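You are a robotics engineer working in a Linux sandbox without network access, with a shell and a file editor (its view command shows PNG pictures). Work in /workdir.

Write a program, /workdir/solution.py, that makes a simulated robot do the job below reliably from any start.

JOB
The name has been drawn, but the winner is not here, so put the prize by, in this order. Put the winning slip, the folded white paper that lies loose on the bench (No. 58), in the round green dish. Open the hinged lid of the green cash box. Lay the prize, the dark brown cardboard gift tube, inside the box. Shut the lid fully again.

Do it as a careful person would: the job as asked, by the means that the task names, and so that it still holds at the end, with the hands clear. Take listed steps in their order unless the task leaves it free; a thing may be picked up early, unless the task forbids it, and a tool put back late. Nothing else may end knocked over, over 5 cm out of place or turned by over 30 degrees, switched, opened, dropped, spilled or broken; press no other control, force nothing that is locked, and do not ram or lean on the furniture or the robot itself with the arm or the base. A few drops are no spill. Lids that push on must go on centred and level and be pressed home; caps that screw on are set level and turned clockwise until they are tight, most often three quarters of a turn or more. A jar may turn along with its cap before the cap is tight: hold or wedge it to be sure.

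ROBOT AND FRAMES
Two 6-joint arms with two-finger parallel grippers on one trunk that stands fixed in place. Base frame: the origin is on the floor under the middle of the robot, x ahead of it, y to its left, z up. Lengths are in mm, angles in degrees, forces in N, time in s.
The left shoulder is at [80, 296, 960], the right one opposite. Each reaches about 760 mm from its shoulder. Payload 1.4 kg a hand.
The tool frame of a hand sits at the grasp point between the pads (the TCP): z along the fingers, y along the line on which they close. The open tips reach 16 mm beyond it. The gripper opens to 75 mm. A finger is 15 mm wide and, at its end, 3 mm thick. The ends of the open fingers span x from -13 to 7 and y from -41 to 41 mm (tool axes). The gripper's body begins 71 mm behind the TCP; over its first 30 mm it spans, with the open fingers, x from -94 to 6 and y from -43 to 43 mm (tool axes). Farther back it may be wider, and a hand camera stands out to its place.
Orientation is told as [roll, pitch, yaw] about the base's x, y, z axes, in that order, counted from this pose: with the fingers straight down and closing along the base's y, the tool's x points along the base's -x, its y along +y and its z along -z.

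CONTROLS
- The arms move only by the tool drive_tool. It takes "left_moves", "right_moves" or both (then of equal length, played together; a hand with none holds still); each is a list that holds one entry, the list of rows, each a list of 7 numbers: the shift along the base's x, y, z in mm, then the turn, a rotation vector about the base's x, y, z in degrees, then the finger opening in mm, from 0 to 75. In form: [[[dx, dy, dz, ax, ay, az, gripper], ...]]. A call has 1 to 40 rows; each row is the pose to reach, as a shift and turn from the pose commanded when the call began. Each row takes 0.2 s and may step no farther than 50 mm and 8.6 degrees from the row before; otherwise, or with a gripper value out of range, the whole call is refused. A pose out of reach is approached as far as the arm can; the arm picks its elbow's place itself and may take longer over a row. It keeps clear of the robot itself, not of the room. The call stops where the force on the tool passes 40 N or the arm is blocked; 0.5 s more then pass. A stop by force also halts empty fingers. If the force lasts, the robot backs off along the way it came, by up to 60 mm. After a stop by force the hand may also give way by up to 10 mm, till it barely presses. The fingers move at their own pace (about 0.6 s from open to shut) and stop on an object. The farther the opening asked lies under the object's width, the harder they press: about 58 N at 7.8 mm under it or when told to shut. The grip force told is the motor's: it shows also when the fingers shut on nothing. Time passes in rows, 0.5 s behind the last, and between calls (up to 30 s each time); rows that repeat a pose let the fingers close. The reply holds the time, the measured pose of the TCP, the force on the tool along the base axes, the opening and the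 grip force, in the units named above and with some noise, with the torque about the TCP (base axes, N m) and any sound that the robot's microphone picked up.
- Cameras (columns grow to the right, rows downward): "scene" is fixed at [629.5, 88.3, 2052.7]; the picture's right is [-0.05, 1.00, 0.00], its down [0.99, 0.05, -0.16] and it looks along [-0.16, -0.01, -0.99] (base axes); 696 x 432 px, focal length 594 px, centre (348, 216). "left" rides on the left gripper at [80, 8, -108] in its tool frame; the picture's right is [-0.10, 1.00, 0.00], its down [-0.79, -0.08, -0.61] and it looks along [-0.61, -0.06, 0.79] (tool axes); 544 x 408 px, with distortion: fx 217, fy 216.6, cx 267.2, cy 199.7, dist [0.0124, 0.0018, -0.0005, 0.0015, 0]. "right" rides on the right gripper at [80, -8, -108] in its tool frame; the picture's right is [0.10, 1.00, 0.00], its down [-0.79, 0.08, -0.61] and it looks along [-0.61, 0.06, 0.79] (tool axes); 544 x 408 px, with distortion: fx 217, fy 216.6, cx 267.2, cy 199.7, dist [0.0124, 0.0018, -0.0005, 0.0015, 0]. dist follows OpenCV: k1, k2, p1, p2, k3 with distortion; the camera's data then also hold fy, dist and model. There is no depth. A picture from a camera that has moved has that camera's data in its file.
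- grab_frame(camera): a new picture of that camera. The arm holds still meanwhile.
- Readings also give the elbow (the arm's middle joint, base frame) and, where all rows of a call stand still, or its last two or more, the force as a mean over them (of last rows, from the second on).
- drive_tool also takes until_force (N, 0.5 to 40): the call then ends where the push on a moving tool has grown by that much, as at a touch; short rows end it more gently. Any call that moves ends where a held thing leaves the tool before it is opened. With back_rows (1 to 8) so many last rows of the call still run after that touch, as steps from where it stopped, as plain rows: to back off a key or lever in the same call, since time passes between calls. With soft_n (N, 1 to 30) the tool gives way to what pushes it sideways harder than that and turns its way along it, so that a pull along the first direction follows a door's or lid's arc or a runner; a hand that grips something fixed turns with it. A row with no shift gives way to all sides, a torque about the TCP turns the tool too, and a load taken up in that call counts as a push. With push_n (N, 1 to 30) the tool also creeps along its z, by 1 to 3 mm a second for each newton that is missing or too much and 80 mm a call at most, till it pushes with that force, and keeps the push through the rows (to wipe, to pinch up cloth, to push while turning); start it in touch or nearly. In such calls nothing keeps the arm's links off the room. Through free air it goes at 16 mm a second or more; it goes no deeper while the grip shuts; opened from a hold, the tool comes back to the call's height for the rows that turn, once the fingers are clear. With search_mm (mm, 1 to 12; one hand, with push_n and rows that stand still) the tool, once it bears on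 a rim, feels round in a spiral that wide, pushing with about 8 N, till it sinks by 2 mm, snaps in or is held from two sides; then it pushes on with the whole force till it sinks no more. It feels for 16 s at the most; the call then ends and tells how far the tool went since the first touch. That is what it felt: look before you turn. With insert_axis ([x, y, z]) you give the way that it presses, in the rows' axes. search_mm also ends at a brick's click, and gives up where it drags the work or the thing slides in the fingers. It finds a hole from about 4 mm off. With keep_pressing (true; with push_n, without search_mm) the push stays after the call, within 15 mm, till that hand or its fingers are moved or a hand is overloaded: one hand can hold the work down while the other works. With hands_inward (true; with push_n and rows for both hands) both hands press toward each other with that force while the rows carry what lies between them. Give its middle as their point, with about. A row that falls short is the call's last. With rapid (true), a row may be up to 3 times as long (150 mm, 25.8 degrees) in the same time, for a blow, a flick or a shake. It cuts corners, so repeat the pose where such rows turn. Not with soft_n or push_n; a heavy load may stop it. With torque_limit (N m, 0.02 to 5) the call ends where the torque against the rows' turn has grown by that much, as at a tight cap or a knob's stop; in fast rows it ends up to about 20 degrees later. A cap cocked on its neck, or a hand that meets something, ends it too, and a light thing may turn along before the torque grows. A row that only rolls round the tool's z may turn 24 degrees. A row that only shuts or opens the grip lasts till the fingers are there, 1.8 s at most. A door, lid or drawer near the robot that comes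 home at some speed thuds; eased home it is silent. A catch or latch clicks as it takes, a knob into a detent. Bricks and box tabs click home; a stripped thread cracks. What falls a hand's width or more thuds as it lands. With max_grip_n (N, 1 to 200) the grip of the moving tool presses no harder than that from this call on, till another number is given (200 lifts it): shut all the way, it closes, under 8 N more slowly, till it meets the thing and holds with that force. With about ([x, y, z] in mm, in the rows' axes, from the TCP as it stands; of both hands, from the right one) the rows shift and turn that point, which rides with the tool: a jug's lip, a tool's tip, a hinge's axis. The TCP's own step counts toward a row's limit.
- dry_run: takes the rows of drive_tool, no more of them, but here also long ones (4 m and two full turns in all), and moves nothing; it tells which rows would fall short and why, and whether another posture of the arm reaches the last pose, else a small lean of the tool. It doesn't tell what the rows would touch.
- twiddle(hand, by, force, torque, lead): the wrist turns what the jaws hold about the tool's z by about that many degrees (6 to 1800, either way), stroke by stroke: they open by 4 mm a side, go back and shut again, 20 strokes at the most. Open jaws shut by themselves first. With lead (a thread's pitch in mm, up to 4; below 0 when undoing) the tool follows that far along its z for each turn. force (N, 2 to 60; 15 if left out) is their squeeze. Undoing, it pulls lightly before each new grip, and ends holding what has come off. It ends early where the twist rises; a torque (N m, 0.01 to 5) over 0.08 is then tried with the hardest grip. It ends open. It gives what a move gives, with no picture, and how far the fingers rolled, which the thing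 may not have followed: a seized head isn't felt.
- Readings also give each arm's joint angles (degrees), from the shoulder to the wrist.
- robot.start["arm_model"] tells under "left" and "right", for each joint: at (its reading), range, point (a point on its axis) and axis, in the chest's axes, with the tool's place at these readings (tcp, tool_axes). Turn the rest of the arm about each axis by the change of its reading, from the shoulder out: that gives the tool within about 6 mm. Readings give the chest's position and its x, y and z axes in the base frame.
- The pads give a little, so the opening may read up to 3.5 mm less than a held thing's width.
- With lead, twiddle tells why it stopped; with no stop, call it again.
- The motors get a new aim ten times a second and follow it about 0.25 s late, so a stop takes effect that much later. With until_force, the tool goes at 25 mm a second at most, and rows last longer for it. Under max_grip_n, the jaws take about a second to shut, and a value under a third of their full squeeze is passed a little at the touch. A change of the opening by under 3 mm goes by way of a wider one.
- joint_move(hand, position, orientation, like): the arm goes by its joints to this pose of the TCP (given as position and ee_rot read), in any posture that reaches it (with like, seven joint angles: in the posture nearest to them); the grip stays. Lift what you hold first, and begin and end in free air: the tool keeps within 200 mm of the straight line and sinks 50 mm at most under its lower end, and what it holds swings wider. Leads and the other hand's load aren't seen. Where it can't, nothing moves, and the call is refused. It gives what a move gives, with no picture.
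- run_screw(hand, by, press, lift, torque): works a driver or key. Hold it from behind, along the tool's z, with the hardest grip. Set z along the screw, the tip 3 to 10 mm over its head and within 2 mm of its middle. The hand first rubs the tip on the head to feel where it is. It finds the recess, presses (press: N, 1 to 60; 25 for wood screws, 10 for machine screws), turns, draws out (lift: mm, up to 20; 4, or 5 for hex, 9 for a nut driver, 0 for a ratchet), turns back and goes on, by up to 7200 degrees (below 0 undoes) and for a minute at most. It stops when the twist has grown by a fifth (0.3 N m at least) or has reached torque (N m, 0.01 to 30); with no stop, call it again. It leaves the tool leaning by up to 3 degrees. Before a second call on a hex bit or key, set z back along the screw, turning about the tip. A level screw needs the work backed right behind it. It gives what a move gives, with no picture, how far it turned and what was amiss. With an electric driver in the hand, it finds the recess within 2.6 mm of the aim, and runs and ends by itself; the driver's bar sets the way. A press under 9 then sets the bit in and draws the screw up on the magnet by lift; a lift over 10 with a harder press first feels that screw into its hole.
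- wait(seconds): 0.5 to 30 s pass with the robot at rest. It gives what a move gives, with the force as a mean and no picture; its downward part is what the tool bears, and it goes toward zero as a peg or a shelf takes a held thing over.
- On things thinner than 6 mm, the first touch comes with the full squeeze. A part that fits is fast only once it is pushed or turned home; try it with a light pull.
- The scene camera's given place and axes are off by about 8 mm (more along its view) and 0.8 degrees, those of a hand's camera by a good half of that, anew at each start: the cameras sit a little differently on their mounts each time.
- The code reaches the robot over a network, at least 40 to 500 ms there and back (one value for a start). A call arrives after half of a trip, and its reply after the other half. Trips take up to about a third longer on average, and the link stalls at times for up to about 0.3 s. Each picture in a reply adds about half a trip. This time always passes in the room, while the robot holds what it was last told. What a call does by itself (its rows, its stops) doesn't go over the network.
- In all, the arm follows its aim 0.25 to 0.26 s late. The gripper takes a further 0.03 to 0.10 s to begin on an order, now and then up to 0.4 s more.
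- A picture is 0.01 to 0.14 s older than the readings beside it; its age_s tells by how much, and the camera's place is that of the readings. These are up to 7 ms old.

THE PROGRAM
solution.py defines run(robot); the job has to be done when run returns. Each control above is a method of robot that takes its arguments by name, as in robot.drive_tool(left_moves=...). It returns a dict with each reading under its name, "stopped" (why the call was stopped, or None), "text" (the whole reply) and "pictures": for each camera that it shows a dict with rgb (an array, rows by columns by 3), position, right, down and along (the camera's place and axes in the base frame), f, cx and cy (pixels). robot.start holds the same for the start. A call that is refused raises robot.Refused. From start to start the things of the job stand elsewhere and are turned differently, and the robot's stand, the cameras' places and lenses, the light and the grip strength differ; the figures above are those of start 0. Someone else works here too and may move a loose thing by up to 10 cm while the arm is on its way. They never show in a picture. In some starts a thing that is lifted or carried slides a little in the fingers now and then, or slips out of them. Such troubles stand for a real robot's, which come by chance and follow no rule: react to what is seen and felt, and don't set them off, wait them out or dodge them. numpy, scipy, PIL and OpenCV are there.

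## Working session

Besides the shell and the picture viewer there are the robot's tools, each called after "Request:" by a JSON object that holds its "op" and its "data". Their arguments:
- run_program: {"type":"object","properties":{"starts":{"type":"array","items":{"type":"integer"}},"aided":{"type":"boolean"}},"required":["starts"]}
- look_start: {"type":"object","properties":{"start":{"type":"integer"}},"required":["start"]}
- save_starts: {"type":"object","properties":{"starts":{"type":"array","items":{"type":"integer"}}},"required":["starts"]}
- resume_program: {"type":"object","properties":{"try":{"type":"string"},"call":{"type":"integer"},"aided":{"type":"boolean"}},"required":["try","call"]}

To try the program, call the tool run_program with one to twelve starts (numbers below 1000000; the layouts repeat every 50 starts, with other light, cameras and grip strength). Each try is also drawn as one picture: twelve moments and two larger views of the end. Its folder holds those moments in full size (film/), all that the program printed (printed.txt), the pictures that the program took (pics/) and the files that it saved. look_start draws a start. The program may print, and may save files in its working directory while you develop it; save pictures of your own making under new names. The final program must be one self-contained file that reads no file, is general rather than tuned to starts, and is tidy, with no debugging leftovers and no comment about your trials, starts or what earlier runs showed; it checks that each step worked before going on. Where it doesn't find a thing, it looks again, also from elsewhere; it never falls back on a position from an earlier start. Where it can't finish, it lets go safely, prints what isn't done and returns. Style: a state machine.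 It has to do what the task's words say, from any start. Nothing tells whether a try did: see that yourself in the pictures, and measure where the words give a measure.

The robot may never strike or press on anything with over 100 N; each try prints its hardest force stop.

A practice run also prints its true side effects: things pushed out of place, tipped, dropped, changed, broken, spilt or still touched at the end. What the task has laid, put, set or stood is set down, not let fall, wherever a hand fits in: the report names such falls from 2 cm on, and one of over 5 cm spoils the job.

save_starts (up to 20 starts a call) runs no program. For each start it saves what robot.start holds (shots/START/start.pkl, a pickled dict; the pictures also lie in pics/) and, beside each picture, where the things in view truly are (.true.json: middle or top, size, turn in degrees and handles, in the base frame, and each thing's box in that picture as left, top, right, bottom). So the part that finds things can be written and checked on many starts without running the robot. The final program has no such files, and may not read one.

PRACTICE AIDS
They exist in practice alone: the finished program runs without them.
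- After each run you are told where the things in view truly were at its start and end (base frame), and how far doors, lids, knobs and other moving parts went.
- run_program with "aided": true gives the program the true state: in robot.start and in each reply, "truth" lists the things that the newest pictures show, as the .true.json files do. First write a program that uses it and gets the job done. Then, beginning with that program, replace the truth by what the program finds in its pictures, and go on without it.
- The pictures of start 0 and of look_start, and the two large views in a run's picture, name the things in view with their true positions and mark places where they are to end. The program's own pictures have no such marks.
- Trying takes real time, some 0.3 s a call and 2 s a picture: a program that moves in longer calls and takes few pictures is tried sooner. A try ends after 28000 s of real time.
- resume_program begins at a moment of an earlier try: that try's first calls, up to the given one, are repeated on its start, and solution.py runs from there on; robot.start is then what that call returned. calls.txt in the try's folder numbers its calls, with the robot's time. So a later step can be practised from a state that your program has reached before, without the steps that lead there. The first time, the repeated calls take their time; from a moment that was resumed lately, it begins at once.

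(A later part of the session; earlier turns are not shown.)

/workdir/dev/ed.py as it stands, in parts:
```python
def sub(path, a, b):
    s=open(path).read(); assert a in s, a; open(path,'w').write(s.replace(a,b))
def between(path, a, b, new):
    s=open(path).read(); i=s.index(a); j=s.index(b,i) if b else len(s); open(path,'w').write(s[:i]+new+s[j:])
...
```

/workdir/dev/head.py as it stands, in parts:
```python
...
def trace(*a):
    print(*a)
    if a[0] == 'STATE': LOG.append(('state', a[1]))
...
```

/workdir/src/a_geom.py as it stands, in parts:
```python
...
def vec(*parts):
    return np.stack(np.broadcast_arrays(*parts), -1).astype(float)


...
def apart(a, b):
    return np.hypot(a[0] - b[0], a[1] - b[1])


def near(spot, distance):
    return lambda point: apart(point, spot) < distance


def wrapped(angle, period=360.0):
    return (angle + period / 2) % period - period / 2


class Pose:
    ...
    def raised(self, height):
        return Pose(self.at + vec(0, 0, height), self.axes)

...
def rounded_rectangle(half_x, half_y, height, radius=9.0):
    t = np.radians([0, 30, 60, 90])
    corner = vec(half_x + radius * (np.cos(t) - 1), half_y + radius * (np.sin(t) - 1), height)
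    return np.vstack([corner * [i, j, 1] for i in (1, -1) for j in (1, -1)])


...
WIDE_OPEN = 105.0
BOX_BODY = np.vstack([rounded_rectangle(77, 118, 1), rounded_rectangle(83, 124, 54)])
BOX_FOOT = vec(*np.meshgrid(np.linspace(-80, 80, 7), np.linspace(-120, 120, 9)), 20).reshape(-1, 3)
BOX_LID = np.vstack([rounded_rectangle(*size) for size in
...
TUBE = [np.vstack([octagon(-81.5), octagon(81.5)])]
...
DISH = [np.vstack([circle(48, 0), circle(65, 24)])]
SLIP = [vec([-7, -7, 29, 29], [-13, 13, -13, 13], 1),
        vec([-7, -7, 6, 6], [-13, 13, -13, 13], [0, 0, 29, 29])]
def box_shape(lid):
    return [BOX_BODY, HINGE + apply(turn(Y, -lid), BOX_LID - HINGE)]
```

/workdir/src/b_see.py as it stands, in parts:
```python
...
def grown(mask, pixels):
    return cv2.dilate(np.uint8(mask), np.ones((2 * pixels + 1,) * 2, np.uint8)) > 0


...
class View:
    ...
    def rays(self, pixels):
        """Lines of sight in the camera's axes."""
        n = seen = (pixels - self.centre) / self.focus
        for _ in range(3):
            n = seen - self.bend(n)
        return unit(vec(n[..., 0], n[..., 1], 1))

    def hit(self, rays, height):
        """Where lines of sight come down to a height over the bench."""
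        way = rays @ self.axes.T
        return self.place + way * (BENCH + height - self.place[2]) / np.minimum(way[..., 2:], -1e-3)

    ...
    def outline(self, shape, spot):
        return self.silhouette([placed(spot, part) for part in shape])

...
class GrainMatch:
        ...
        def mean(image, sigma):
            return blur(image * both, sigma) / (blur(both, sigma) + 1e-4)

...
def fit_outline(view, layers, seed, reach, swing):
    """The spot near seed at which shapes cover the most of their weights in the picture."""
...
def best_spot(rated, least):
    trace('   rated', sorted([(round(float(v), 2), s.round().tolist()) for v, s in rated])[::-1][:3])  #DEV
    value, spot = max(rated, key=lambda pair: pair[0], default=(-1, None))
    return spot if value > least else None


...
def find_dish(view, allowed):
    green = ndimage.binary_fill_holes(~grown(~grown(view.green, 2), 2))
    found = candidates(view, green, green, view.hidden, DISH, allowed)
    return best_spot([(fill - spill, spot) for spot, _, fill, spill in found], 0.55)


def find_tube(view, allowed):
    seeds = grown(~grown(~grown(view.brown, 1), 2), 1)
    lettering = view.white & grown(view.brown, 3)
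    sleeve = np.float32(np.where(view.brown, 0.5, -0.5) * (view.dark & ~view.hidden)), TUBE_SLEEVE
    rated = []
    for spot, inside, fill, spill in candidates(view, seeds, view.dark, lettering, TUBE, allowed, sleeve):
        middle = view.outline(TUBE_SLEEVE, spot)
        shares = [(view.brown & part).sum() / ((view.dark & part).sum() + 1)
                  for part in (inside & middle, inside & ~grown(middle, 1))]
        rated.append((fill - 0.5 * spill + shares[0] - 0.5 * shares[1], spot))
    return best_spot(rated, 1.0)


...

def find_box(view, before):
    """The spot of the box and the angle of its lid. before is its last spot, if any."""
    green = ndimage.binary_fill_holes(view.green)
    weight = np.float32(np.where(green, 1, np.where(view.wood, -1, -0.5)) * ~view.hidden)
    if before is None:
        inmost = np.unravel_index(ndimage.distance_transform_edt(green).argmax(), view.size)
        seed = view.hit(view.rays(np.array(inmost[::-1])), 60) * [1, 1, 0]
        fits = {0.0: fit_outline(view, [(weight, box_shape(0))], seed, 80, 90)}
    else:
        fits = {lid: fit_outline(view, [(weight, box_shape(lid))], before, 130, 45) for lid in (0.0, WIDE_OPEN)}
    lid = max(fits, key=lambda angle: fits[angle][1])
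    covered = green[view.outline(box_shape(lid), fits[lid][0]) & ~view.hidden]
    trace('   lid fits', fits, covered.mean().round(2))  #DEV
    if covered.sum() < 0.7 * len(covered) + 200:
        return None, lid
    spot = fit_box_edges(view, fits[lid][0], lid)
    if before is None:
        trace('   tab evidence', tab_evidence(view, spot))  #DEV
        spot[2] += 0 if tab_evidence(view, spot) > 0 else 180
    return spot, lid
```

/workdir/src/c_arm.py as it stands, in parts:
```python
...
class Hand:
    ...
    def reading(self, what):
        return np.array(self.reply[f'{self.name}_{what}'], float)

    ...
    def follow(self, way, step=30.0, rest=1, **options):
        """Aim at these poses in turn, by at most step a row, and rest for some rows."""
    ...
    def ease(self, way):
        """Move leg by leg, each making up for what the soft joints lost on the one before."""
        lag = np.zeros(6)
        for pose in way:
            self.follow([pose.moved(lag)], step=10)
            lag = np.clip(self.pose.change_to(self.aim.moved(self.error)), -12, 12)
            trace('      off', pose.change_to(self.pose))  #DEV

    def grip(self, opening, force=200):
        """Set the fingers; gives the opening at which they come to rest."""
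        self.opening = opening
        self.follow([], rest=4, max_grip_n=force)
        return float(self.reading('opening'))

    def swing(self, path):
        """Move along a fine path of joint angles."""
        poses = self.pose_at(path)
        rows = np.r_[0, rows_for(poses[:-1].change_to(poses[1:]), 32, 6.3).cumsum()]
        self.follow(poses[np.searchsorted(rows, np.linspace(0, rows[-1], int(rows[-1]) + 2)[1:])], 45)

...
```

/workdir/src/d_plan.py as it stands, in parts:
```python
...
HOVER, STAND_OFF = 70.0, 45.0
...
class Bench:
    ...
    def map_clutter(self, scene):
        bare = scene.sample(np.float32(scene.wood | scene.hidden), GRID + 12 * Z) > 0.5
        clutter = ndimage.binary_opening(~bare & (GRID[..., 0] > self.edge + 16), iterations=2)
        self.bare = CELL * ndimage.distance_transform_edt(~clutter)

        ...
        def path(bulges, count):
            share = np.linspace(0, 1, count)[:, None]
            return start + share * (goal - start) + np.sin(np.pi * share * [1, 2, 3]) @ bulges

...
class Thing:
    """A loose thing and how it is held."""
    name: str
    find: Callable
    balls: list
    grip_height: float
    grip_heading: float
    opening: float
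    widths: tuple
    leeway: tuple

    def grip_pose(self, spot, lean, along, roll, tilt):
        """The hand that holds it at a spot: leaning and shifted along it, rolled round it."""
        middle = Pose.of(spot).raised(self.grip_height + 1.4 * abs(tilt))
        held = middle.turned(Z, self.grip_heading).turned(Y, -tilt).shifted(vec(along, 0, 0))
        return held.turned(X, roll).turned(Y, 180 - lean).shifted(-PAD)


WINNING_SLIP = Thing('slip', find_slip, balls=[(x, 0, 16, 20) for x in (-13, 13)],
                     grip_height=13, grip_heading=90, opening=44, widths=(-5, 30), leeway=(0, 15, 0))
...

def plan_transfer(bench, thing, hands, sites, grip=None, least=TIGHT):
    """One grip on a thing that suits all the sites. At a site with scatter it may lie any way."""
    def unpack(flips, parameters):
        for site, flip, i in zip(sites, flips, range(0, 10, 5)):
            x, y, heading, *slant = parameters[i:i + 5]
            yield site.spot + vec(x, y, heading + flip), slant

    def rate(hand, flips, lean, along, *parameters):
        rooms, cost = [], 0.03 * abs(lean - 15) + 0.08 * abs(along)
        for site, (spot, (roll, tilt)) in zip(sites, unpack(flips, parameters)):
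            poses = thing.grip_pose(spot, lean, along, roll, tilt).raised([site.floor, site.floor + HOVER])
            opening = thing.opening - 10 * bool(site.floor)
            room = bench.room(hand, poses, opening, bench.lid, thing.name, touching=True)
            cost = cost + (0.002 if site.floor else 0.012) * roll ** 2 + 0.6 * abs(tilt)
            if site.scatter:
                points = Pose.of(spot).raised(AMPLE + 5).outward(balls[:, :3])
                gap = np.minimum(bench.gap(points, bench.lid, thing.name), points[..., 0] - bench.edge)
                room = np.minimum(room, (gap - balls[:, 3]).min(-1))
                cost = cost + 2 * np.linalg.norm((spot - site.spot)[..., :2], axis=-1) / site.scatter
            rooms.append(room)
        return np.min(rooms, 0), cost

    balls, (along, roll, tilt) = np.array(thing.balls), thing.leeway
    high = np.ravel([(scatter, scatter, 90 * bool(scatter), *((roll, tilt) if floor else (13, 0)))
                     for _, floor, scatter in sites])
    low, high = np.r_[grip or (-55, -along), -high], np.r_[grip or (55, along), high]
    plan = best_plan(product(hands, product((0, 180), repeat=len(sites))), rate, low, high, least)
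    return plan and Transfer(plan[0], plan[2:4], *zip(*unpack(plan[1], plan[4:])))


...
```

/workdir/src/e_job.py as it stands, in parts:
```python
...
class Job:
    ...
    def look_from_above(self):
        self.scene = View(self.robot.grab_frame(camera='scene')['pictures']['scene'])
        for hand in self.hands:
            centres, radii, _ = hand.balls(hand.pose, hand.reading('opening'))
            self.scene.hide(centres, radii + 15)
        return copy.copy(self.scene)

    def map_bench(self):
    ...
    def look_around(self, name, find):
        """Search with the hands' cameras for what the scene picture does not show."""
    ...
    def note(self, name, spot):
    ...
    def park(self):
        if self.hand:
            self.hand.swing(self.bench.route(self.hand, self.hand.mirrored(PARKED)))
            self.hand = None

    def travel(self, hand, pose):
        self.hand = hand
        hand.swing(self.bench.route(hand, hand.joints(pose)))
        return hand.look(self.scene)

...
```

```bash
cd /workdir && cat src/e_job.py dev/head.py dev/mk.sh dev/p.sh dev/lib.py dev/ed.py
```

```text
# ----------------------------------------------------------------- the job

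PARKED = np.array([50.0, 122, 100, 85, 0, 0])
LOOKOUTS = [np.array([azimuth, 95.0, 76, 85, 0, 0]) for azimuth in (-20, -45, 10)]
DISH_FLOOR, BOX_FLOOR = 6.0, 3.0
MOST_SETBACKS, MOST_STEPS = 12, 120


class Job:
    """The state machine: each state does one step and gives the next state."""

    def __init__(self, robot):
        self.robot = robot
        self.hands = [Hand(robot, name) for name in ('left', 'right')]
        self.scene = View(robot.start['pictures']['scene'])
        self.bench = Bench(self.scene)
        self.spots = self.bench.spots
        self.hand = self.way_out = None
        self.thing = self.transfer = self.target = self.box_goal = self.box_home = None
        self.slip_in_dish = self.tube_in_box = self.lid_home = False

    def run(self):
        state, setbacks = self.get_ready, 0
        for _ in range(MOST_STEPS):
            trace('STATE', state.__name__)  #DEV
            try:
                state = state()
            except (Setback, self.robot.Refused) as trouble:
                print(f'Setback in {state.__name__}: {trouble}')
                state, setbacks = self.recover, setbacks + 1
            if state is None:
                print('Done: the slip is in the dish and the tube is shut in the box.')
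                return
            if setbacks > MOST_SETBACKS:
                break
        self.give_up()

    # States

    def get_ready(self):
        """Raise the arms over the bench and learn how far off their readings are."""
        for hand in self.hands:
            if hand.pose.at[2] < BENCH + 100:
                hand.follow([hand.pose.turned(Y, -15).raised(BENCH + 115 - hand.pose.at[2])], rest=0)
            hand.swing(np.linspace(hand.joints(hand.pose), hand.mirrored(LOOKOUTS[0]), 400))
            hand.look(self.scene)
            hand.swing(np.linspace(hand.joints(hand.pose), hand.mirrored(PARKED), 400))
        return self.survey

    def survey(self):
        """Look at the bench with the arms out of the way and choose what comes next."""
        self.park()
        self.map_bench()
        if not self.slip_in_dish:
            return self.plan_slip
        if not self.tube_in_box:
            return self.plan_tube
        if self.bench.lid:
            return self.shut_lid
        if not self.lid_home:
            return self.press_lid
        if self.box_home is not None and apart(self.spots['box'], self.box_home) > 20:
            self.box_goal = self.box_home
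            return self.slide_box
        return None

    def plan_slip(self):
        self.thing, self.target = WINNING_SLIP, 'dish'
        sites = Site(self.spots['slip']), self.target_site(self.spots['dish'])
        self.transfer = plan_transfer(self.bench, WINNING_SLIP, self.hands, sites)
        if not self.transfer:
            raise Setback('no hand can carry the slip to the dish')
        return self.pick

    def plan_tube(self):
        """Make sure that the tube can pass the open lid, if need be by moving it or the box."""
        self.thing, self.target, lying = GIFT_TUBE, 'box', Site(self.spots['tube'])
        is_open = self.bench.lid > 0
        for pull in (0, 40, 80, 120):
            box = self.spots['box'] - pull * X
            plan = partial(plan_transfer, self.bench.imagined(box, WIDE_OPEN), GIFT_TUBE, self.hands)
            self.transfer = plan((lying, self.target_site(box)), least=TIGHT if is_open else FAIR + 2 * bool(pull))
            relay = self.transfer or plan((Site(lying.spot, 0, 250), self.target_site(box)), least=FAIR + 2)
            if relay:
                break
        else:
            raise Setback('no hand can carry the tube to the box')
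        if pull:
            self.box_goal = box
            return self.shut_lid if is_open else self.slide_box
        if self.transfer:
            return self.pick if is_open else self.open_lid
        self.target = 'bench'
        self.transfer = plan_transfer(self.bench, GIFT_TUBE, self.hands, (lying, Site(relay.spots[0])))
        if not self.transfer and not is_open:
            raise Setback('no hand can get at the tube')
        return self.pick if self.transfer else self.shut_lid

    def pick(self):
        thing, (hand, grip, (planned, _), (slant, _)) = self.thing, self.transfer
        hand.opening = thing.opening
        view = self.travel(hand, thing.grip_pose(planned, *grip, *slant).raised(HOVER))
        seen = thing.find(view, near(planned, 70))
        trace('   seen', seen, 'planned', planned)  #DEV
        if seen is None or apart(seen, planned) > 30 or abs(wrapped(seen[2] - planned[2], 180)) > 30:
            raise Setback(f'the {thing.name} is not where it was')
        spot = vec(*seen[:2], planned[2] + wrapped(seen[2] - planned[2], 180))
        pose = thing.grip_pose(spot, *grip, *slant)
        if self.bench.room(hand, pose, thing.opening, self.bench.lid, thing.name, touching=True) < 0:
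            raise Setback(f'there is no room to grip the {thing.name}')
        self.way_out = pose.raised(HOVER)
        hand.ease(pose.raised([42, 12, 0]))
        hand.grip(0)
        balls = np.array(thing.balls)
        hand.load = np.c_[pose.inward(placed(spot, balls[:, :3])), balls[:, 3]]
        del self.spots[thing.name]
        self.withdraw()
        self.check_hold(hand.look(self.scene))
        return self.lay

    def lay(self):
        hand, thing, target = self.hand, self.thing, self.target
        site = self.target_site(self.spots.get(target, self.transfer.spots[1]))
        plan = plan_transfer(self.bench, thing, [hand], [site], self.transfer.grip)
        if not plan:
            raise Setback(f'the {thing.name} cannot be laid there')
        pose = thing.grip_pose(plan.spots[0], *plan.grip, *plan.slants[0]).raised(site.floor)
        view = self.travel(hand, pose.raised(HOVER))
        self.check_hold(view)
        if self.has_moved(target, view):
            return self.lay
        self.way_out = pose.raised(HOVER)
        hand.ease(pose.raised([55, 30, 10, 0]))
        hand.grip(thing.opening - 10)
        hand.load = NO_LOAD
        self.withdraw()
        self.note(thing.name, thing.find(hand.look(self.scene), near(site.spot, 110)))
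        return self.survey

    def open_lid(self):
        self.lid_home = False
        hand, track = plan_lid(self.bench, self.hands)
        self.reach_lid(hand, track)
        self.sweep(track, 0, track.pinched_from)
        self.pinch_lid(track)
        self.sweep(track, track.pinched_from, WIDE_OPEN)
        hand.grip(track.opening)
        self.withdraw()
        return self.survey

    def shut_lid(self):
        hand, track = plan_lid(self.bench, self.hands)
        self.reach_lid(hand, track)
        self.pinch_lid(track)
        hand.heard_click = False
        self.sweep(track, WIDE_OPEN, track.pinched_from)
        hand.grip(track.opening)
        self.sweep(track, track.pinched_from, track.lowest)
        self.withdraw()
        self.lid_home = hand.heard_click
        return self.survey

    def press_lid(self):
        """Press on a lid whose catch was not heard to take."""
        hand, track = plan_lid(self.bench, self.hands)
        self.reach_lid(hand, track)
        self.sweep(track, 0, -8)
        self.lid_home = hand.pose.at[2] < track.pose(0.0).at[2] + 5
        self.way_out = track.pose(0.0, STAND_OFF)
        self.withdraw()
        return self.survey

    def slide_box(self):
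        hand, here, there = plan_slide(self.bench, self.hands, self.box_goal)
        self.reach_lid(hand, here)
        self.pinch_lid(here)
        if self.box_home is None:
            self.box_home = here.box
        self.way_out = None
        change = here.pose(0.0).change_to(there.pose(0.0))
        hand.ease(here.pose(0.0).moved(np.outer([0.7, 1], change)))
        hand.follow([hand.pose])
        hand.grip(there.opening)
        self.spots['box'], self.way_out = there.box, there.pose(0.0, STAND_OFF)
        self.withdraw()
        return self.survey

    def recover(self):
        """Get clear after a setback; what is still held goes back onto the bench."""
        if self.hand and self.feels_load():
            self.withdraw()
            self.target = 'bench'
            self.transfer = self.transfer._replace(spots=self.transfer.spots[:1] * 2)
            return self.lay
        if self.hand:
            self.let_go()
        return self.survey

    def give_up(self):
        for step in (self.set_down, self.let_go, self.park) if self.hand else ():
            with suppress(Setback, self.robot.Refused):
                step()
        for done, step in ((self.slip_in_dish, 'the slip is not in the dish'),
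                           (self.tube_in_box, 'the tube is not in the box'),
                           (self.lid_home, 'the lid has not been shut over the tube')):
            if not done:
                print(f'Not done: {step}.')

    # Seeing

    def look_from_above(self):
        self.scene = View(self.robot.grab_frame(camera='scene')['pictures']['scene'])
        for hand in self.hands:
            centres, radii, _ = hand.balls(hand.pose, hand.reading('opening'))
            self.scene.hide(centres, radii + 15)
        return copy.copy(self.scene)

    def map_bench(self):
        view = self.look_from_above()
        for name in ('slip', 'tube'):
            self.spots.pop(name, None)
        wanted = [('box', self.locate_box, None), ('dish', find_dish, DISH)]
        wanted += [('tube', find_tube, TUBE)] * (not self.tube_in_box)
        wanted += [('slip', find_slip, SLIP)] * (not self.slip_in_dish)
        known = view.hidden.copy()
        for name, find, shape in wanted:
            spot = find(view, partial(self.may_lie, name))
            self.note(name, self.look_around(name, find) if spot is None else spot)
            known |= view.outline(shape or box_shape(self.bench.lid), self.spots[name])
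        view.hidden = grown(known, 4)
        self.bench.map_clutter(view)
        trace('   spots', self.spots, self.bench.lid)  #DEV

    def locate_box(self, view, _=None):
        box, lid = find_box(view, self.spots.get('box'))
        if box is not None:
            self.bench.lid = lid
        return box

    def may_lie(self, name, point):
        if name != 'tube' and slab(within(self.spots['box'], point), (0, 0), (83, 124)) < 0:
            return False
        return -15 < point[0] - self.bench.edge < 400 and abs(point[1]) < 620

    def look_around(self, name, find):
        """Search with the hands' cameras for what the scene picture does not show."""
        for posture, hand in product(LOOKOUTS, self.hands):
            pose = hand.pose_at(hand.mirrored(posture))
            if self.bench.room(hand, pose, hand.opening, self.bench.lid) > AMPLE:
                spot = find(self.travel(hand, pose), partial(self.may_lie, name))
                self.park()
                if spot is not None:
                    return spot
        return None

    def note(self, name, spot):
        if spot is None:
            raise Setback(f'the {name} is not seen')
        self.spots[name] = spot
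        if name == 'slip':
            self.slip_in_dish = apart(placed(spot, 11 * X), self.spots['dish']) < 45
        elif name == 'tube':
            self.tube_in_box = (abs(within(self.spots['box'], placed(spot, TUBE[0]))) < (90, 131, 99)).all()

    def has_moved(self, name, view):
        """Look whether the dish or the box still stands where it stood."""
        if name == 'bench':
            return False
        before, lid = self.spots[name], self.bench.lid
        if name == 'dish':
            spot = find_dish(view, near(before, 150))
            self.note(name, find_dish(self.look_from_above(), near(before, 150)) if spot is None else spot)
            trace('   dish again', self.spots[name], before)  #DEV
            return apart(self.spots[name], before) > 10
        self.note(name, self.locate_box(self.look_from_above()))
        trace('   box again', self.spots[name], before)  #DEV
        return self.bench.lid != lid or (abs(self.spots[name] - before) > (5, 5, 3)).any()

    def feels_load(self):
        thinnest, widest = self.thing.widths if self.thing else (0, 0)
        return len(self.hand.load) and thinnest < self.hand.reading('opening') < widest

    def check_hold(self, view):
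        hand = self.hand
        between = view.silhouette([hand.pose.outward(circle(22, 16))])
        trace('   hold', view.white[between].mean(), view.brown[between].mean())  #DEV
        if not self.feels_load() or self.thing is WINNING_SLIP and view.white[between].mean() < 0.04:
            hand.load = NO_LOAD
            raise Setback(f'the {self.thing.name} is not in the hand')

    # Moving

    def target_site(self, spot):
        floor, scatter = {'dish': (DISH_FLOOR, 5), 'box': (BOX_FLOOR, 50), 'bench': (0, 0)}[self.target]
        return Site(spot, floor, scatter)

    def park(self):
        if self.hand:
            self.hand.swing(self.bench.route(self.hand, self.hand.mirrored(PARKED)))
            self.hand = None

    def travel(self, hand, pose):
        self.hand = hand
        hand.swing(self.bench.route(hand, hand.joints(pose)))
        return hand.look(self.scene)

    def withdraw(self):
        way_out, self.way_out = self.way_out, None
        if way_out:
            self.hand.follow([way_out], step=12)

    def set_down(self):
        hand = self.hand
        if self.feels_load() and hand.pose.at[0] > self.bench.edge + 30:
            self.way_out = hand.pose
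            hand.follow([hand.pose.raised(BENCH + 25 - hand.pose.at[2])], step=8, until_force=15)

    def let_go(self):
        self.hand.load = NO_LOAD
        self.hand.grip(max(self.hand.opening, 50))
        self.withdraw()

    def reach_lid(self, hand, track):
        lid, hand.opening = self.bench.lid, track.opening
        if self.has_moved('box', self.travel(hand, track.pose(lid, STAND_OFF))):
            raise Setback('the box is not as it was')
        self.way_out = track.pose(lid, STAND_OFF)
        hand.ease(track.pose(lid, [25, 8, 0]))

    def pinch_lid(self, track):
        if not 2.5 < self.hand.grip(0, track.force) < 20:
            raise Setback('the fingers missed the lid')

    def sweep(self, track, first, last):
        if first != last:
            self.way_out = None
            self.hand.follow(track.pose(np.linspace(first, last, int(abs(last - first) / 3) + 2)[1:]))
            self.way_out = track.pose(last, STAND_OFF)


def run(robot):
    Job(robot).run()


# DEV
import pickle, time
np.set_printoptions(precision=1, suppress=True, linewidth=220)
LOG = []
import builtins
OUT = []
def print(*a): OUT.append(' '.join(map(str, a)))
def trace(*a):
    print(*a)
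    if a[0] == 'STATE': LOG.append(('state', a[1]))
def trace_move(h, aim, n):
    rep = h.reply
    extra = [l for l in rep['text'].split('\n') if not l.startswith(('t:', 'left_', 'right_', 'chest', 'left joints', 'right joints'))]
    print(f'{Spy.n:3d}', h.name[0], 't', rep['t'], 'rows', n, 'aim', aim.at.round(), 'err', h.pose.at - aim.at, turn_between(aim.axes, h.pose.axes), 'F', h.reading('force').round(),
          'open', h.reading('opening'), h.reading('grasp_force'), 'slack', round(slack(h.joints(h.pose))), rep['stopped'] or '', extra or '')
class Spy:
    n = 0
    def __init__(s, r): s.r = r; s.start = r.start; s.Refused = r.Refused; LOG.append(('start', r.start))
    def drive_tool(s, **k):
        rep = s.r.drive_tool(**k); Spy.n += 1; LOG.append(('go', rep, k)); return rep
    def grab_frame(s, camera):
        rep = s.r.grab_frame(camera=camera); Spy.n += 1
        j = Spy.job
        LOG.append((camera, rep, dict(n=Spy.n, spots=dict(j.spots), lid=j.bench.lid, edge=j.bench.edge, hands={h.name: {k: v for k, v in vars(h).items() if k not in ('robot', 'aim')} for h in j.hands})))
        T = [(t['name'], t.get('now', t.get('centre')), t.get('yaw', t.get('pivot'))) for t in rep.get('truth') or [] if t['name'] in ('cash box lid', 'gift tube', 'entry slip', 'green dish') and t.get('centre', [0])[0] < 780]
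        print(f'{Spy.n:3d}', 'grab', camera, *T)
        return rep
def run(robot):
    t = time.process_time()
    try:
        Spy.job = Job(Spy(robot)); Spy.job.run()
    finally:
        print('cpu', time.process_time() - t)
        open('trace.txt', 'w').write('\n'.join(OUT) + '\n')
        builtins.print('\n'.join(l for l in OUT if l.startswith(('Setback', 'Done', 'Not done'))))
        pickle.dump(LOG, open('log.pkl', 'wb'))
cd /workdir; cat src/*.py dev/head.py $@ > solution.py
# compact print of a run
sed -E "s/\('green dish'[^)]*\)//; s/np.float(64|32)//g; s/array//g; s/\.0([],)])/\1/g; s/'entry slip'/S/; s/'cash box lid'/L/; s/'gift tube'/T/; s/, None//g; s/ +/ /g; s/\[ /[/g" runs/$1/trace.txt
import glob, pickle, json, time, sys
for f in sorted(glob.glob('/workdir/src/*.py'))+['/workdir/dev/head.py']:
    exec(compile(open(f).read(), f, 'exec'))
del print
from mont import mont
from cam import load, true_box
def draw(view, items, k=1):
    im=np.uint8(np.clip(view.rgb,0,255))[...,::-1].copy()
    im[view.hidden]=im[view.hidden]//2+np.uint8([60,0,0])
    im=cv2.resize(im,None,fx=k,fy=k,interpolation=cv2.INTER_CUBIC)
    for shape,spot in items:
        if spot is not None:
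            for p in shape: cv2.polylines(im,[cv2.convexHull(np.int32((view.project(placed(spot,p))+.5)*k))],True,(255,0,255),1)
    return im
def pic(path):
    d=json.load(open(path.replace('.png','.json'))); d['rgb']=cv2.imread(path)[...,::-1]; return d
def masks(v):
    m=np.zeros(v.size+(3,),np.uint8)+np.uint8([160,0,160]); m[v.wood]=(90,170,220); m[v.dark]=(30,30,30); m[v.brown]=(0,50,130); m[v.green]=(0,180,0); m[v.white]=255
    m[v.hidden]=m[v.hidden]//2+np.uint8([100,0,0]); return m
def sub(path, a, b):
    s=open(path).read(); assert a in s, a; open(path,'w').write(s.replace(a,b))
def between(path, a, b, new):
    s=open(path).read(); i=s.index(a); j=s.index(b,i) if b else len(s); open(path,'w').write(s[:i]+new+s[j:])
A,B,C,D,E=['/workdir/src/'+n+'.py' for n in ('a_geom','b_see','c_arm','d_plan','e_job')]
```

View /workdir/start0/pics/000_scene.png

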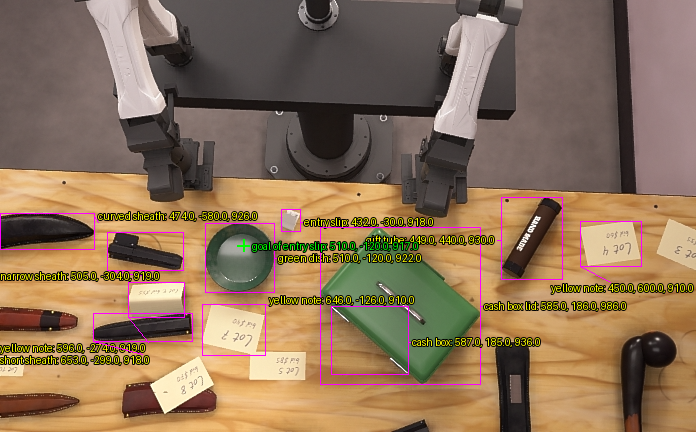

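```bash
cd /workdir && ls runs; ls runs/008*/ | head -50; cat dev/t16.py dev/t10.py dev/t8.py dev/cam.py; cat shots/16/pics/000_scene.true.json | head -c 3500
```

```text
004_start14
005_start2
006_start2
007_start1
007_start2
008_start14
008_start16
008_start17
008_start18
008_start2
008_start39
runs/008_start14/:
calls.txt
film
film.png
log.pkl
pics
printed.txt
solution.py

runs/008_start16/:
calls.txt
film
film.png
log.pkl
pics
printed.txt
solution.py

runs/008_start17/:
calls.txt
film
film.png
log.pkl
pics
printed.txt
solution.py

runs/008_start18/:
calls.txt
film
film.png
log.pkl
pics
printed.txt
solution.py

runs/008_start2/:
calls.txt
film
film.png
log.pkl
pics
printed.txt
solution.py

runs/008_start39/:
calls.txt
film
film.png
log.pkl
import lib; from lib import *
class Fake: pass
run=sys.argv[1]; r=Fake(); r.start=dict(load(int(run.split('start')[1])%50)[0]); r.start['pictures']={c:pic(f'runs/{run}/pics/000_{c}.png') for c in ('left','right','scene')}
j=Job(r); L=[]
for h in j.hands:
    p=h.pose_at(h.mirrored(PARKED)); h.reply={h.name+'_position':p.at,h.name+'_ee_rot':Rotation.from_matrix(p.axes@DOWN).as_euler('xyz',degrees=True),h.name+'_opening':50}
for k,n in enumerate(sys.argv[2:]):
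    r.grab_frame=lambda camera:{'pictures':{'scene':pic(f'runs/{run}/pics/{n[:3]}_scene.png')}}
    j.slip_in_dish=k>0
    try:
        j.map_bench()
        if n.endswith('p'): print(j.plan_tube().__name__)
    except Exception as e: print(repr(e))
    im=draw(j.scene,[({'box':box_shape(j.bench.lid),'dish':DISH,'tube':TUBE,'slip':SLIP}[a],b) for a,b in j.spots.items()])
    for u,v in j.scene.project(GRID[j.bench.bare==0]+12*Z).astype(int): cv2.circle(im,(u,v),0,(0,0,255))
    cv2.imwrite(f'/tmp/{run}_{k}.png',im)
import sys; sys.path.insert(0,'dev')
import lib; from lib import *
np.set_printoptions(precision=0,suppress=True,linewidth=200)
class Fake: pass
R=[]
lib.trace=lambda *a:R.append(a)
def world(s):
    st,T=load(s); r=Fake(); r.start=st; H=[Hand(r,n) for n in('left','right')]
    v=View(st['pictures']['scene']); c,a=true_box(T); b,_=find_box(v,None); off=b[:2]-c
    v.place[:2]-=off; B=Bench(v)
    B.spots={'box':vec(*c,a),'dish':vec(*T['green dish']['centre'][:2],0),'tube':vec(*T['gift tube']['centre'][:2],T['gift tube']['yaw']),'slip':vec(*T['entry slip']['centre'][:2],-19)+[-12,4,0]}
    for h in H:
        c_,r_,_=h.balls(h.pose,75); v.hide(c_,r_+25)
    for n,sh in (('box',box_shape(0)),('dish',DISH),('tube',TUBE),('slip',SLIP)): v.hidden|=grown(v.outline(sh,B.spots[n]),7)
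    B.map_clutter(v); return B,H,T
def show(tag,ok=True):
    P=[a for a in R if a[0]=='   plan']; R.clear(); print('  ',tag,*P[-1 if ok else 0][1:],'t',round(time.time()-show.t,1),'' if ok else 'FAIL'); show.t=time.time()
if __name__=='__main__':
  for s in map(int,sys.argv[1:]):
    B,H,T=world(s); print(s,B.spots['box'],B.spots['tube']); show.t=time.time()
    p=plan_transfer(B,WINNING_SLIP,H,[Site(B.spots['slip']),Site(B.spots['dish'],6,5)]); show('slip',p); del B.spots['slip']
    try: p=plan_lid(B,H)
    except Setback as e: p=None
    show('lid',p)
    for pull in (0,40,80,120):
        O=B.imagined(B.spots['box']-pull*X,WIDE_OPEN); box=Site(O.spots['box'],4,50)
        p=plan_transfer(O,GIFT_TUBE,H,[Site(B.spots['tube']),box],least=FAIR); show(f'tube pull {pull}',p)
        if p: break
        p=plan_transfer(O,GIFT_TUBE,H,[Site(B.spots['tube'],0,250),box],least=FAIR); show(f'relay pull {pull}',p)
        if p:
            p=plan_transfer(B,GIFT_TUBE,H,[Site(B.spots['tube']),Site(p.spots[0])]); show('first',p); break
import sys; sys.path.insert(0,'dev')
import lib; from lib import *
R=[]
lib.trace=lambda *a:R.append(a)
for s in range(50):
    R.clear(); t=time.time()
    st,T=load(s); v=View(st['pictures']['scene']); c,a=true_box(T)
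    b,_=find_box(v,None); off=b[:2]-c
    v.hidden|=grown(v.outline(box_shape(0),b),3)
    ok=lambda p:T['entry slip']['centre'][0]+off[0]-95<p[0]<T['entry slip']['centre'][0]+345 and abs(p[1])<650
    d=find_dish(v,ok); tu=find_tube(v,ok)
    if d is not None: v.hidden|=v.outline(DISH,d)
    if tu is not None: v.hidden|=v.outline(TUBE,tu)
    sl=find_slip(v,ok)
    e=lambda x,n,y,per:None if x is None else np.r_[x[:2]-off-T[n]['centre'][:2],wrapped(x[2]-y,per)].round().astype(int).tolist()
    sc=lambda i:[x[0] for x in R[i][1]]
    print(s,round(wrapped(b[2]-a),1),round(abs(R[0][1]),2),'dish',e(d,'green dish',0,1),sc(1),'tube',e(tu,'gift tube',T['gift tube']['yaw'],180),sc(2),'slip',e(sl,'entry slip',-19,360),sc(3),round(time.time()-t,1))
from kin import *
import json
BENCH = 910.0
class View:
    """A picture with the place and the lens of its camera."""
    def __init__(self, pic):
        self.rgb = np.ascontiguousarray(pic['rgb'])
        self.p = np.array(pic['position'], float)
        self.R = Rot.from_matrix(np.array([pic['right'], pic['down'], pic['along']], float).T).as_matrix()
        self.f = np.array([pic['f'], pic.get('fy', pic['f'])], float)
        self.c = np.array([pic['cx'], pic['cy']], float) - 0.5
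        self.dist = np.array(pic.get('dist', np.zeros(5)), float)
        self.h, self.w = self.rgb.shape[:2]
    def warp(self, x, y):
        k1, k2, p1, p2, k3 = self.dist
        r = np.minimum(x * x + y * y, 9.0)
        g = r * (k1 + r * (k2 + r * k3))
        return np.stack([x * g + 2 * p1 * x * y + p2 * (r + 2 * x * x), y * g + p1 * (r + 2 * y * y) + 2 * p2 * x * y], -1)
    def lens(self, q):
        n = q[..., :2] / np.maximum(q[..., 2:], 1.0)
        return (n + self.warp(n[..., 0], n[..., 1])) * self.f + self.c
    def project(self, pts):
        return self.lens((np.asarray(pts, float) - self.p) @ self.R)
    def rays(self, px):
        seen = (np.asarray(px, float) - self.c) / self.f
        n = seen
        for _ in range(4):
            n = seen - self.warp(n[..., 0], n[..., 1])
        return np.concatenate([n, np.ones_like(n[..., :1])], -1) @ self.R.T
    def on_level(self, px, z):
        d = self.rays(px)
        return self.p + d * ((z - self.p[2]) / np.minimum(d[..., 2:], -1e-3))
    def sample(self, image, pts):
        uv = self.project(pts).astype(np.float32)
        return cv2.remap(image, uv[..., 0], uv[..., 1], cv2.INTER_LINEAR)
def load(s):
    st=pickle.load(open(f'/workdir/shots/{s}/start.pkl','rb'))
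    T={}
    for c in ['left','right','scene']:
        for t in json.load(open(f'/workdir/shots/{s}/pics/000_{c}.true.json'))['things']:
            if 'centre' in t and not (t['name']=='entry slip' and t['centre'][0]>700): T[t['name']]=t
    return st,T
def true_box(T):
    l=T['cash box lid']; v=np.array(l['handles'][0])-l['pivot']; v[2]=0; v=unit(v)
    c=np.array(l['pivot'])+86*v
    return c[:2],np.degrees(np.arctan2(v[1],v[0]))
{"time_s": 0.0, "things": [{"name": "entry slip", "centre": [482.0, -80.0, 918.0], "corners": [[503.0, -73.0, 910.0], [467.0, -61.0, 910.0], [458.0, -85.0, 910.0], [494.0, -98.0, 910.0]], "top_z": 939.0, "own_corners": [[458.0, -85.0, 910.0], [470.0, -90.0, 939.0], [479.0, -65.0, 939.0], [467.0, -61.0, 910.0]], "lies_open": 0.61, "box": [398, 264, 416, 279]}, {"name": "green dish", "centre": [576.0, -132.0, 922.0], "size": [132.0, 129.0, 24.0], "yaw": -88.0, "tilt": 0, "foot_top_z": [910.0, 934.0], "box": [423, 234, 476, 285]}, {"name": "cash box lid", "centre": [561.0, 260.0, 986.0], "handles": [[646.0, 256.0, 970.0]], "moves": "turns", "axis": [-0.04, -1.0, 0.0], "pivot": [473.0, 264.0, 964.0], "now": -0.0, "shut_open": [0.0, 105.0], "box": [287, 106, 393, 205]}, {"name": "gift tube", "centre": [421.0, 204.0, 930.0], "size": [163.0, 40.0, 40.0], "yaw": 96.0, "tilt": 0, "foot_top_z": [910.0, 950.0], "box": [297, 191, 343, 232]}, {"name": "cash box", "centre": [559.0, 260.0, 936.0], "size": [250.0, 168.0, 53.0], "yaw": 87.0, "tilt": 0, "foot_top_z": [910.0, 963.0], "box": [288, 145, 392, 210]}, {"name": "narrow sheath", "centre": [555.0, -354.0, 919.0], "size": [141.0, 53.0, 19.0], "yaw": -99.0, "tilt": 0, "foot_top_z": [910.0, 929.0], "box": [491, 304, 541, 365]}, {"name": "yellow note", "centre": [646.0, -324.0, 919.0], "corners": [[681.0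, -372.0, 910.0], [672.0, -272.0, 910.0], [611.0, -278.0, 910.0], [620.0, -377.0, 910.0]], "top_z": 933.0, "own_corners": [[611.0, -278.0, 910.0], [620.0, -377.0, 910.0], [681.0, -372.0, 910.0], [672.0, -272.0, 910.0]], "lies_open": 0.94, "box": [502, 277, 549, 321]}, {"name": "yellow note", "centre": [500.0, 550.0, 910.0], "corners": [[547.0, 505.0, 910.0], [528.0, 608.0, 910.0], [454.0, 595.0, 910.0], [472.0, 492.0, 910.0]], "top_z": 910.0, "own_corners": [[454.0, 595.0, 910.0], [472.0, 492.0, 910.0], [547.0, 505.0, 910.0], [528.0, 608.0, 910.0]], "lies_open": 1.0, "box": [236, 96, 280, 131]}, {"name": "short sheath", "centre": [703.0, -349.0, 918.0], "size": [186.0, 40.0, 16.0], "yaw": 99.0, "tilt": 0, "foot_top_z": [910.0, 926.0], "box": [511, 261, 584, 317]}, {"name": "yellow note", "centre": [696.0, -176.0, 910.0], "corners": [[743.0, -131.0, 911.0], [668.0, -118.0, 910.0], [650.0, -221.0, 910.0], [724.0, -234.0, 910.0]], "top_z": 911.0, "own_corners": [[668.0, -118.0, 910.0], [650.0, -221.0, 910.0], [724.0, -234.0, 910.0], [743.0, -131.0, 911.0]], "lies_open": 1.0, "box": [468, 220, 516, 267]}, {"name": "curved sheath", "centre": [524.0, -630.0, 926.0], "size": [326.0, 126.0, 33.0], "yaw": -79.0, "tilt": 0, "foot_top_z": [910.0, 943.0], "box": [539, 379, 618, 432]}]}
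```

```bash
cd /workdir && cat > /tmp/e.py <<'EOF'
import sys; sys.path.insert(0,'/workdir/dev')
from ed import *
between(C,'    def grip(self, opening','    def swing(','''    def close(self, force):
        """Shut the fingers; gives the opening at which they come to rest."""
        self.opening = 0.0
        self.follow([], rest=4, max_grip_n=force)
        return self.reading('opening')

    def open(self, width):
        self.opening = width
        self.follow([], rest=3)

''')
sub(D,'''    find: Callable
    balls: list''','''    find: Callable
    shape: list
    balls: list''')
sub(D,'''    opening: float
    widths''','''    opening: float
    force: float
    widths''')
between(D,'WINNING_SLIP = Thing','\n\ndef plan_transfer','''WINNING_SLIP = Thing('slip', find_slip, SLIP, balls=[(x, 0, 16, 20) for x in (-13, 13)],
                     grip_height=13, grip_heading=90, opening=44, force=30,
                     widths=(-5, 30), leeway=(0, 15, 0))
GIFT_TUBE = Thing('tube', find_tube, TUBE, balls=[(x, 0, 20, 21) for x in range(-69, 70, 23)],
                  grip_height=16, grip_heading=0, opening=62, force=20,
                  widths=(32, 47), leeway=(50, 35, 8))
''')
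sub(E,'hand.grip(0)\n','hand.close(thing.force)\n')
sub(E,'self.hand.grip(0, track.force)','self.hand.close(track.force)')
sub(E,'hand.grip(','hand.open(')
between(B,'def find_box(view, before):','    lid = max(fits','''def find_box(view, before, lids):
    """The spot of the box and which of these angles its lid has. before is its last spot, if any."""
    green = ndimage.binary_fill_holes(view.green)
    weight = np.float32(np.where(green, 1, np.where(view.wood, -1, -0.5)) * ~view.hidden)
    if before is None:
        inmost = np.unravel_index(ndimage.distance_transform_edt(green).argmax(), view.size)
        seed = view.hit(view.rays(np.array(inmost[::-1])), 60) * [1, 1, 0]
        fits = {0.0: fit_outline(view, [(weight, box_shape(0))], seed, 80, 90)}
    else:
        fits = {lid: fit_outline(view, [(weight, box_shape(lid))], before, 130, 45) for lid in lids}
''')
sub(B,'return best_spot(rated, 1.0)','return best_spot(rated, 1.15)')
between(E,'    def map_bench(self):','    def may_lie','''    def map_bench(self):
        view = self.look_from_above()
        box, lid = find_box(view, self.spots.get('box'), (0.0, WIDE_OPEN))
        self.note('box', box)
        self.bench.lid = lid
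        known = view.hidden | grown(view.outline(box_shape(lid), box), 2)
        view.hidden = view.hidden | known & ~(view.outline(BOX_MOUTH, box) & (lid > 0))
        wanted = [('dish', find_dish, DISH)]
        wanted += [('tube', find_tube, TUBE)] * (not self.tube_in_box)
        wanted += [('slip', find_slip, SLIP)] * (not self.slip_in_dish)
        for name, find, shape in wanted:
            spot = self.spots.get(name)
            if spot is None or view.hidden[view.outline(shape, spot)].mean() < 0.25:
                spot = find(view, partial(self.may_lie, name))
            self.note(name, self.look_around(name, find) if spot is None else spot)
            known |= view.outline(shape, self.spots[name])
        view.hidden = grown(known, 4)
        self.bench.map_clutter(view)
        trace('   spots', self.spots, self.bench.lid)  #DEV

''')
sub(A,'BOX_FOOT =','BOX_MOUTH = [rounded_rectangle(80, 121, 54)]\nBOX_FOOT =')
between(E,"        before, lid = self.spots[name], self.bench.lid","    def feels_load",'''        before = self.spots[name]
        if name == 'dish':
            spot = find_dish(view, near(before, 150))
            self.note(name, find_dish(self.look_from_above(), near(before, 150)) if spot is None else spot)
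            trace('   dish again', self.spots[name], before)  #DEV
            return apart(self.spots[name], before) > 10
        self.note(name, find_box(self.look_from_above(), before, [self.bench.lid])[0])
        trace('   box again', self.spots[name], before)  #DEV
        return (abs(self.spots[name] - before) > (5, 5, 3)).any()

''')
between(E,"        seen = thing.find(view, near(planned, 70))","        self.way_out = pose.raised(HOVER)\n        hand.ease(pose.raised([42",'''        del self.spots[thing.name]
        self.note(thing.name, thing.find(view, near(planned, 130)))
        seen = self.spots[thing.name]
        trace('   seen', seen, 'planned', planned)  #DEV
        spot = vec(*seen[:2], planned[2] + wrapped(seen[2] - planned[2], 180))
        pose = thing.grip_pose(spot, *grip, *slant)
        room = self.bench.room(hand, pose, thing.opening, self.bench.lid, thing.name, touching=True)
        if room < 0 or (abs(spot - planned) > 25).any():
            return self.plan_slip if thing is WINNING_SLIP else self.plan_tube
''')
sub(E,'''    def travel(self, hand, pose):
        self.hand = hand
''','''    def travel(self, hand, pose):
        if hand is not self.hand:
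            self.park()
        self.hand = hand
''')
sub(E,'''        for pull in (0, 40, 80, 120):
''','''        for pull in np.arange(0, np.clip(self.spots['box'][0] - self.bench.edge - 70, 1, 121), 40):
''')
EOF
python /tmp/e.py && cat >> dev/head.py <<'EOF'
MOST_SETBACKS, MOST_STEPS = 3, 36
EOF
sed -i 's/find_box(v,None)/find_box(v,None,[0])/' dev/t8.py dev/t10.py; sh dev/mk.sh && python -c "import solution" && python dev/t16.py 008_start39 003 2>&1 | tail -5; ls runs/008_start17/pics | grep png | head -40
```

```text
FileNotFoundError(2, 'No such file or directory')
000_left.png
000_right.png
000_scene.png
003_left.png
008_right.png
011_scene.png
014_right.png
018_scene.png
021_right.png
025_scene.png
028_right.png
032_scene.png
035_right.png
039_scene.png
042_right.png
046_scene.png
049_right.png
053_scene.png
056_right.png
060_scene.png
063_right.png
070_right.png
072_right.png
080_right.png
084_scene.png
085_scene.png
086_scene.png
087_scene.png
088_scene.png
```

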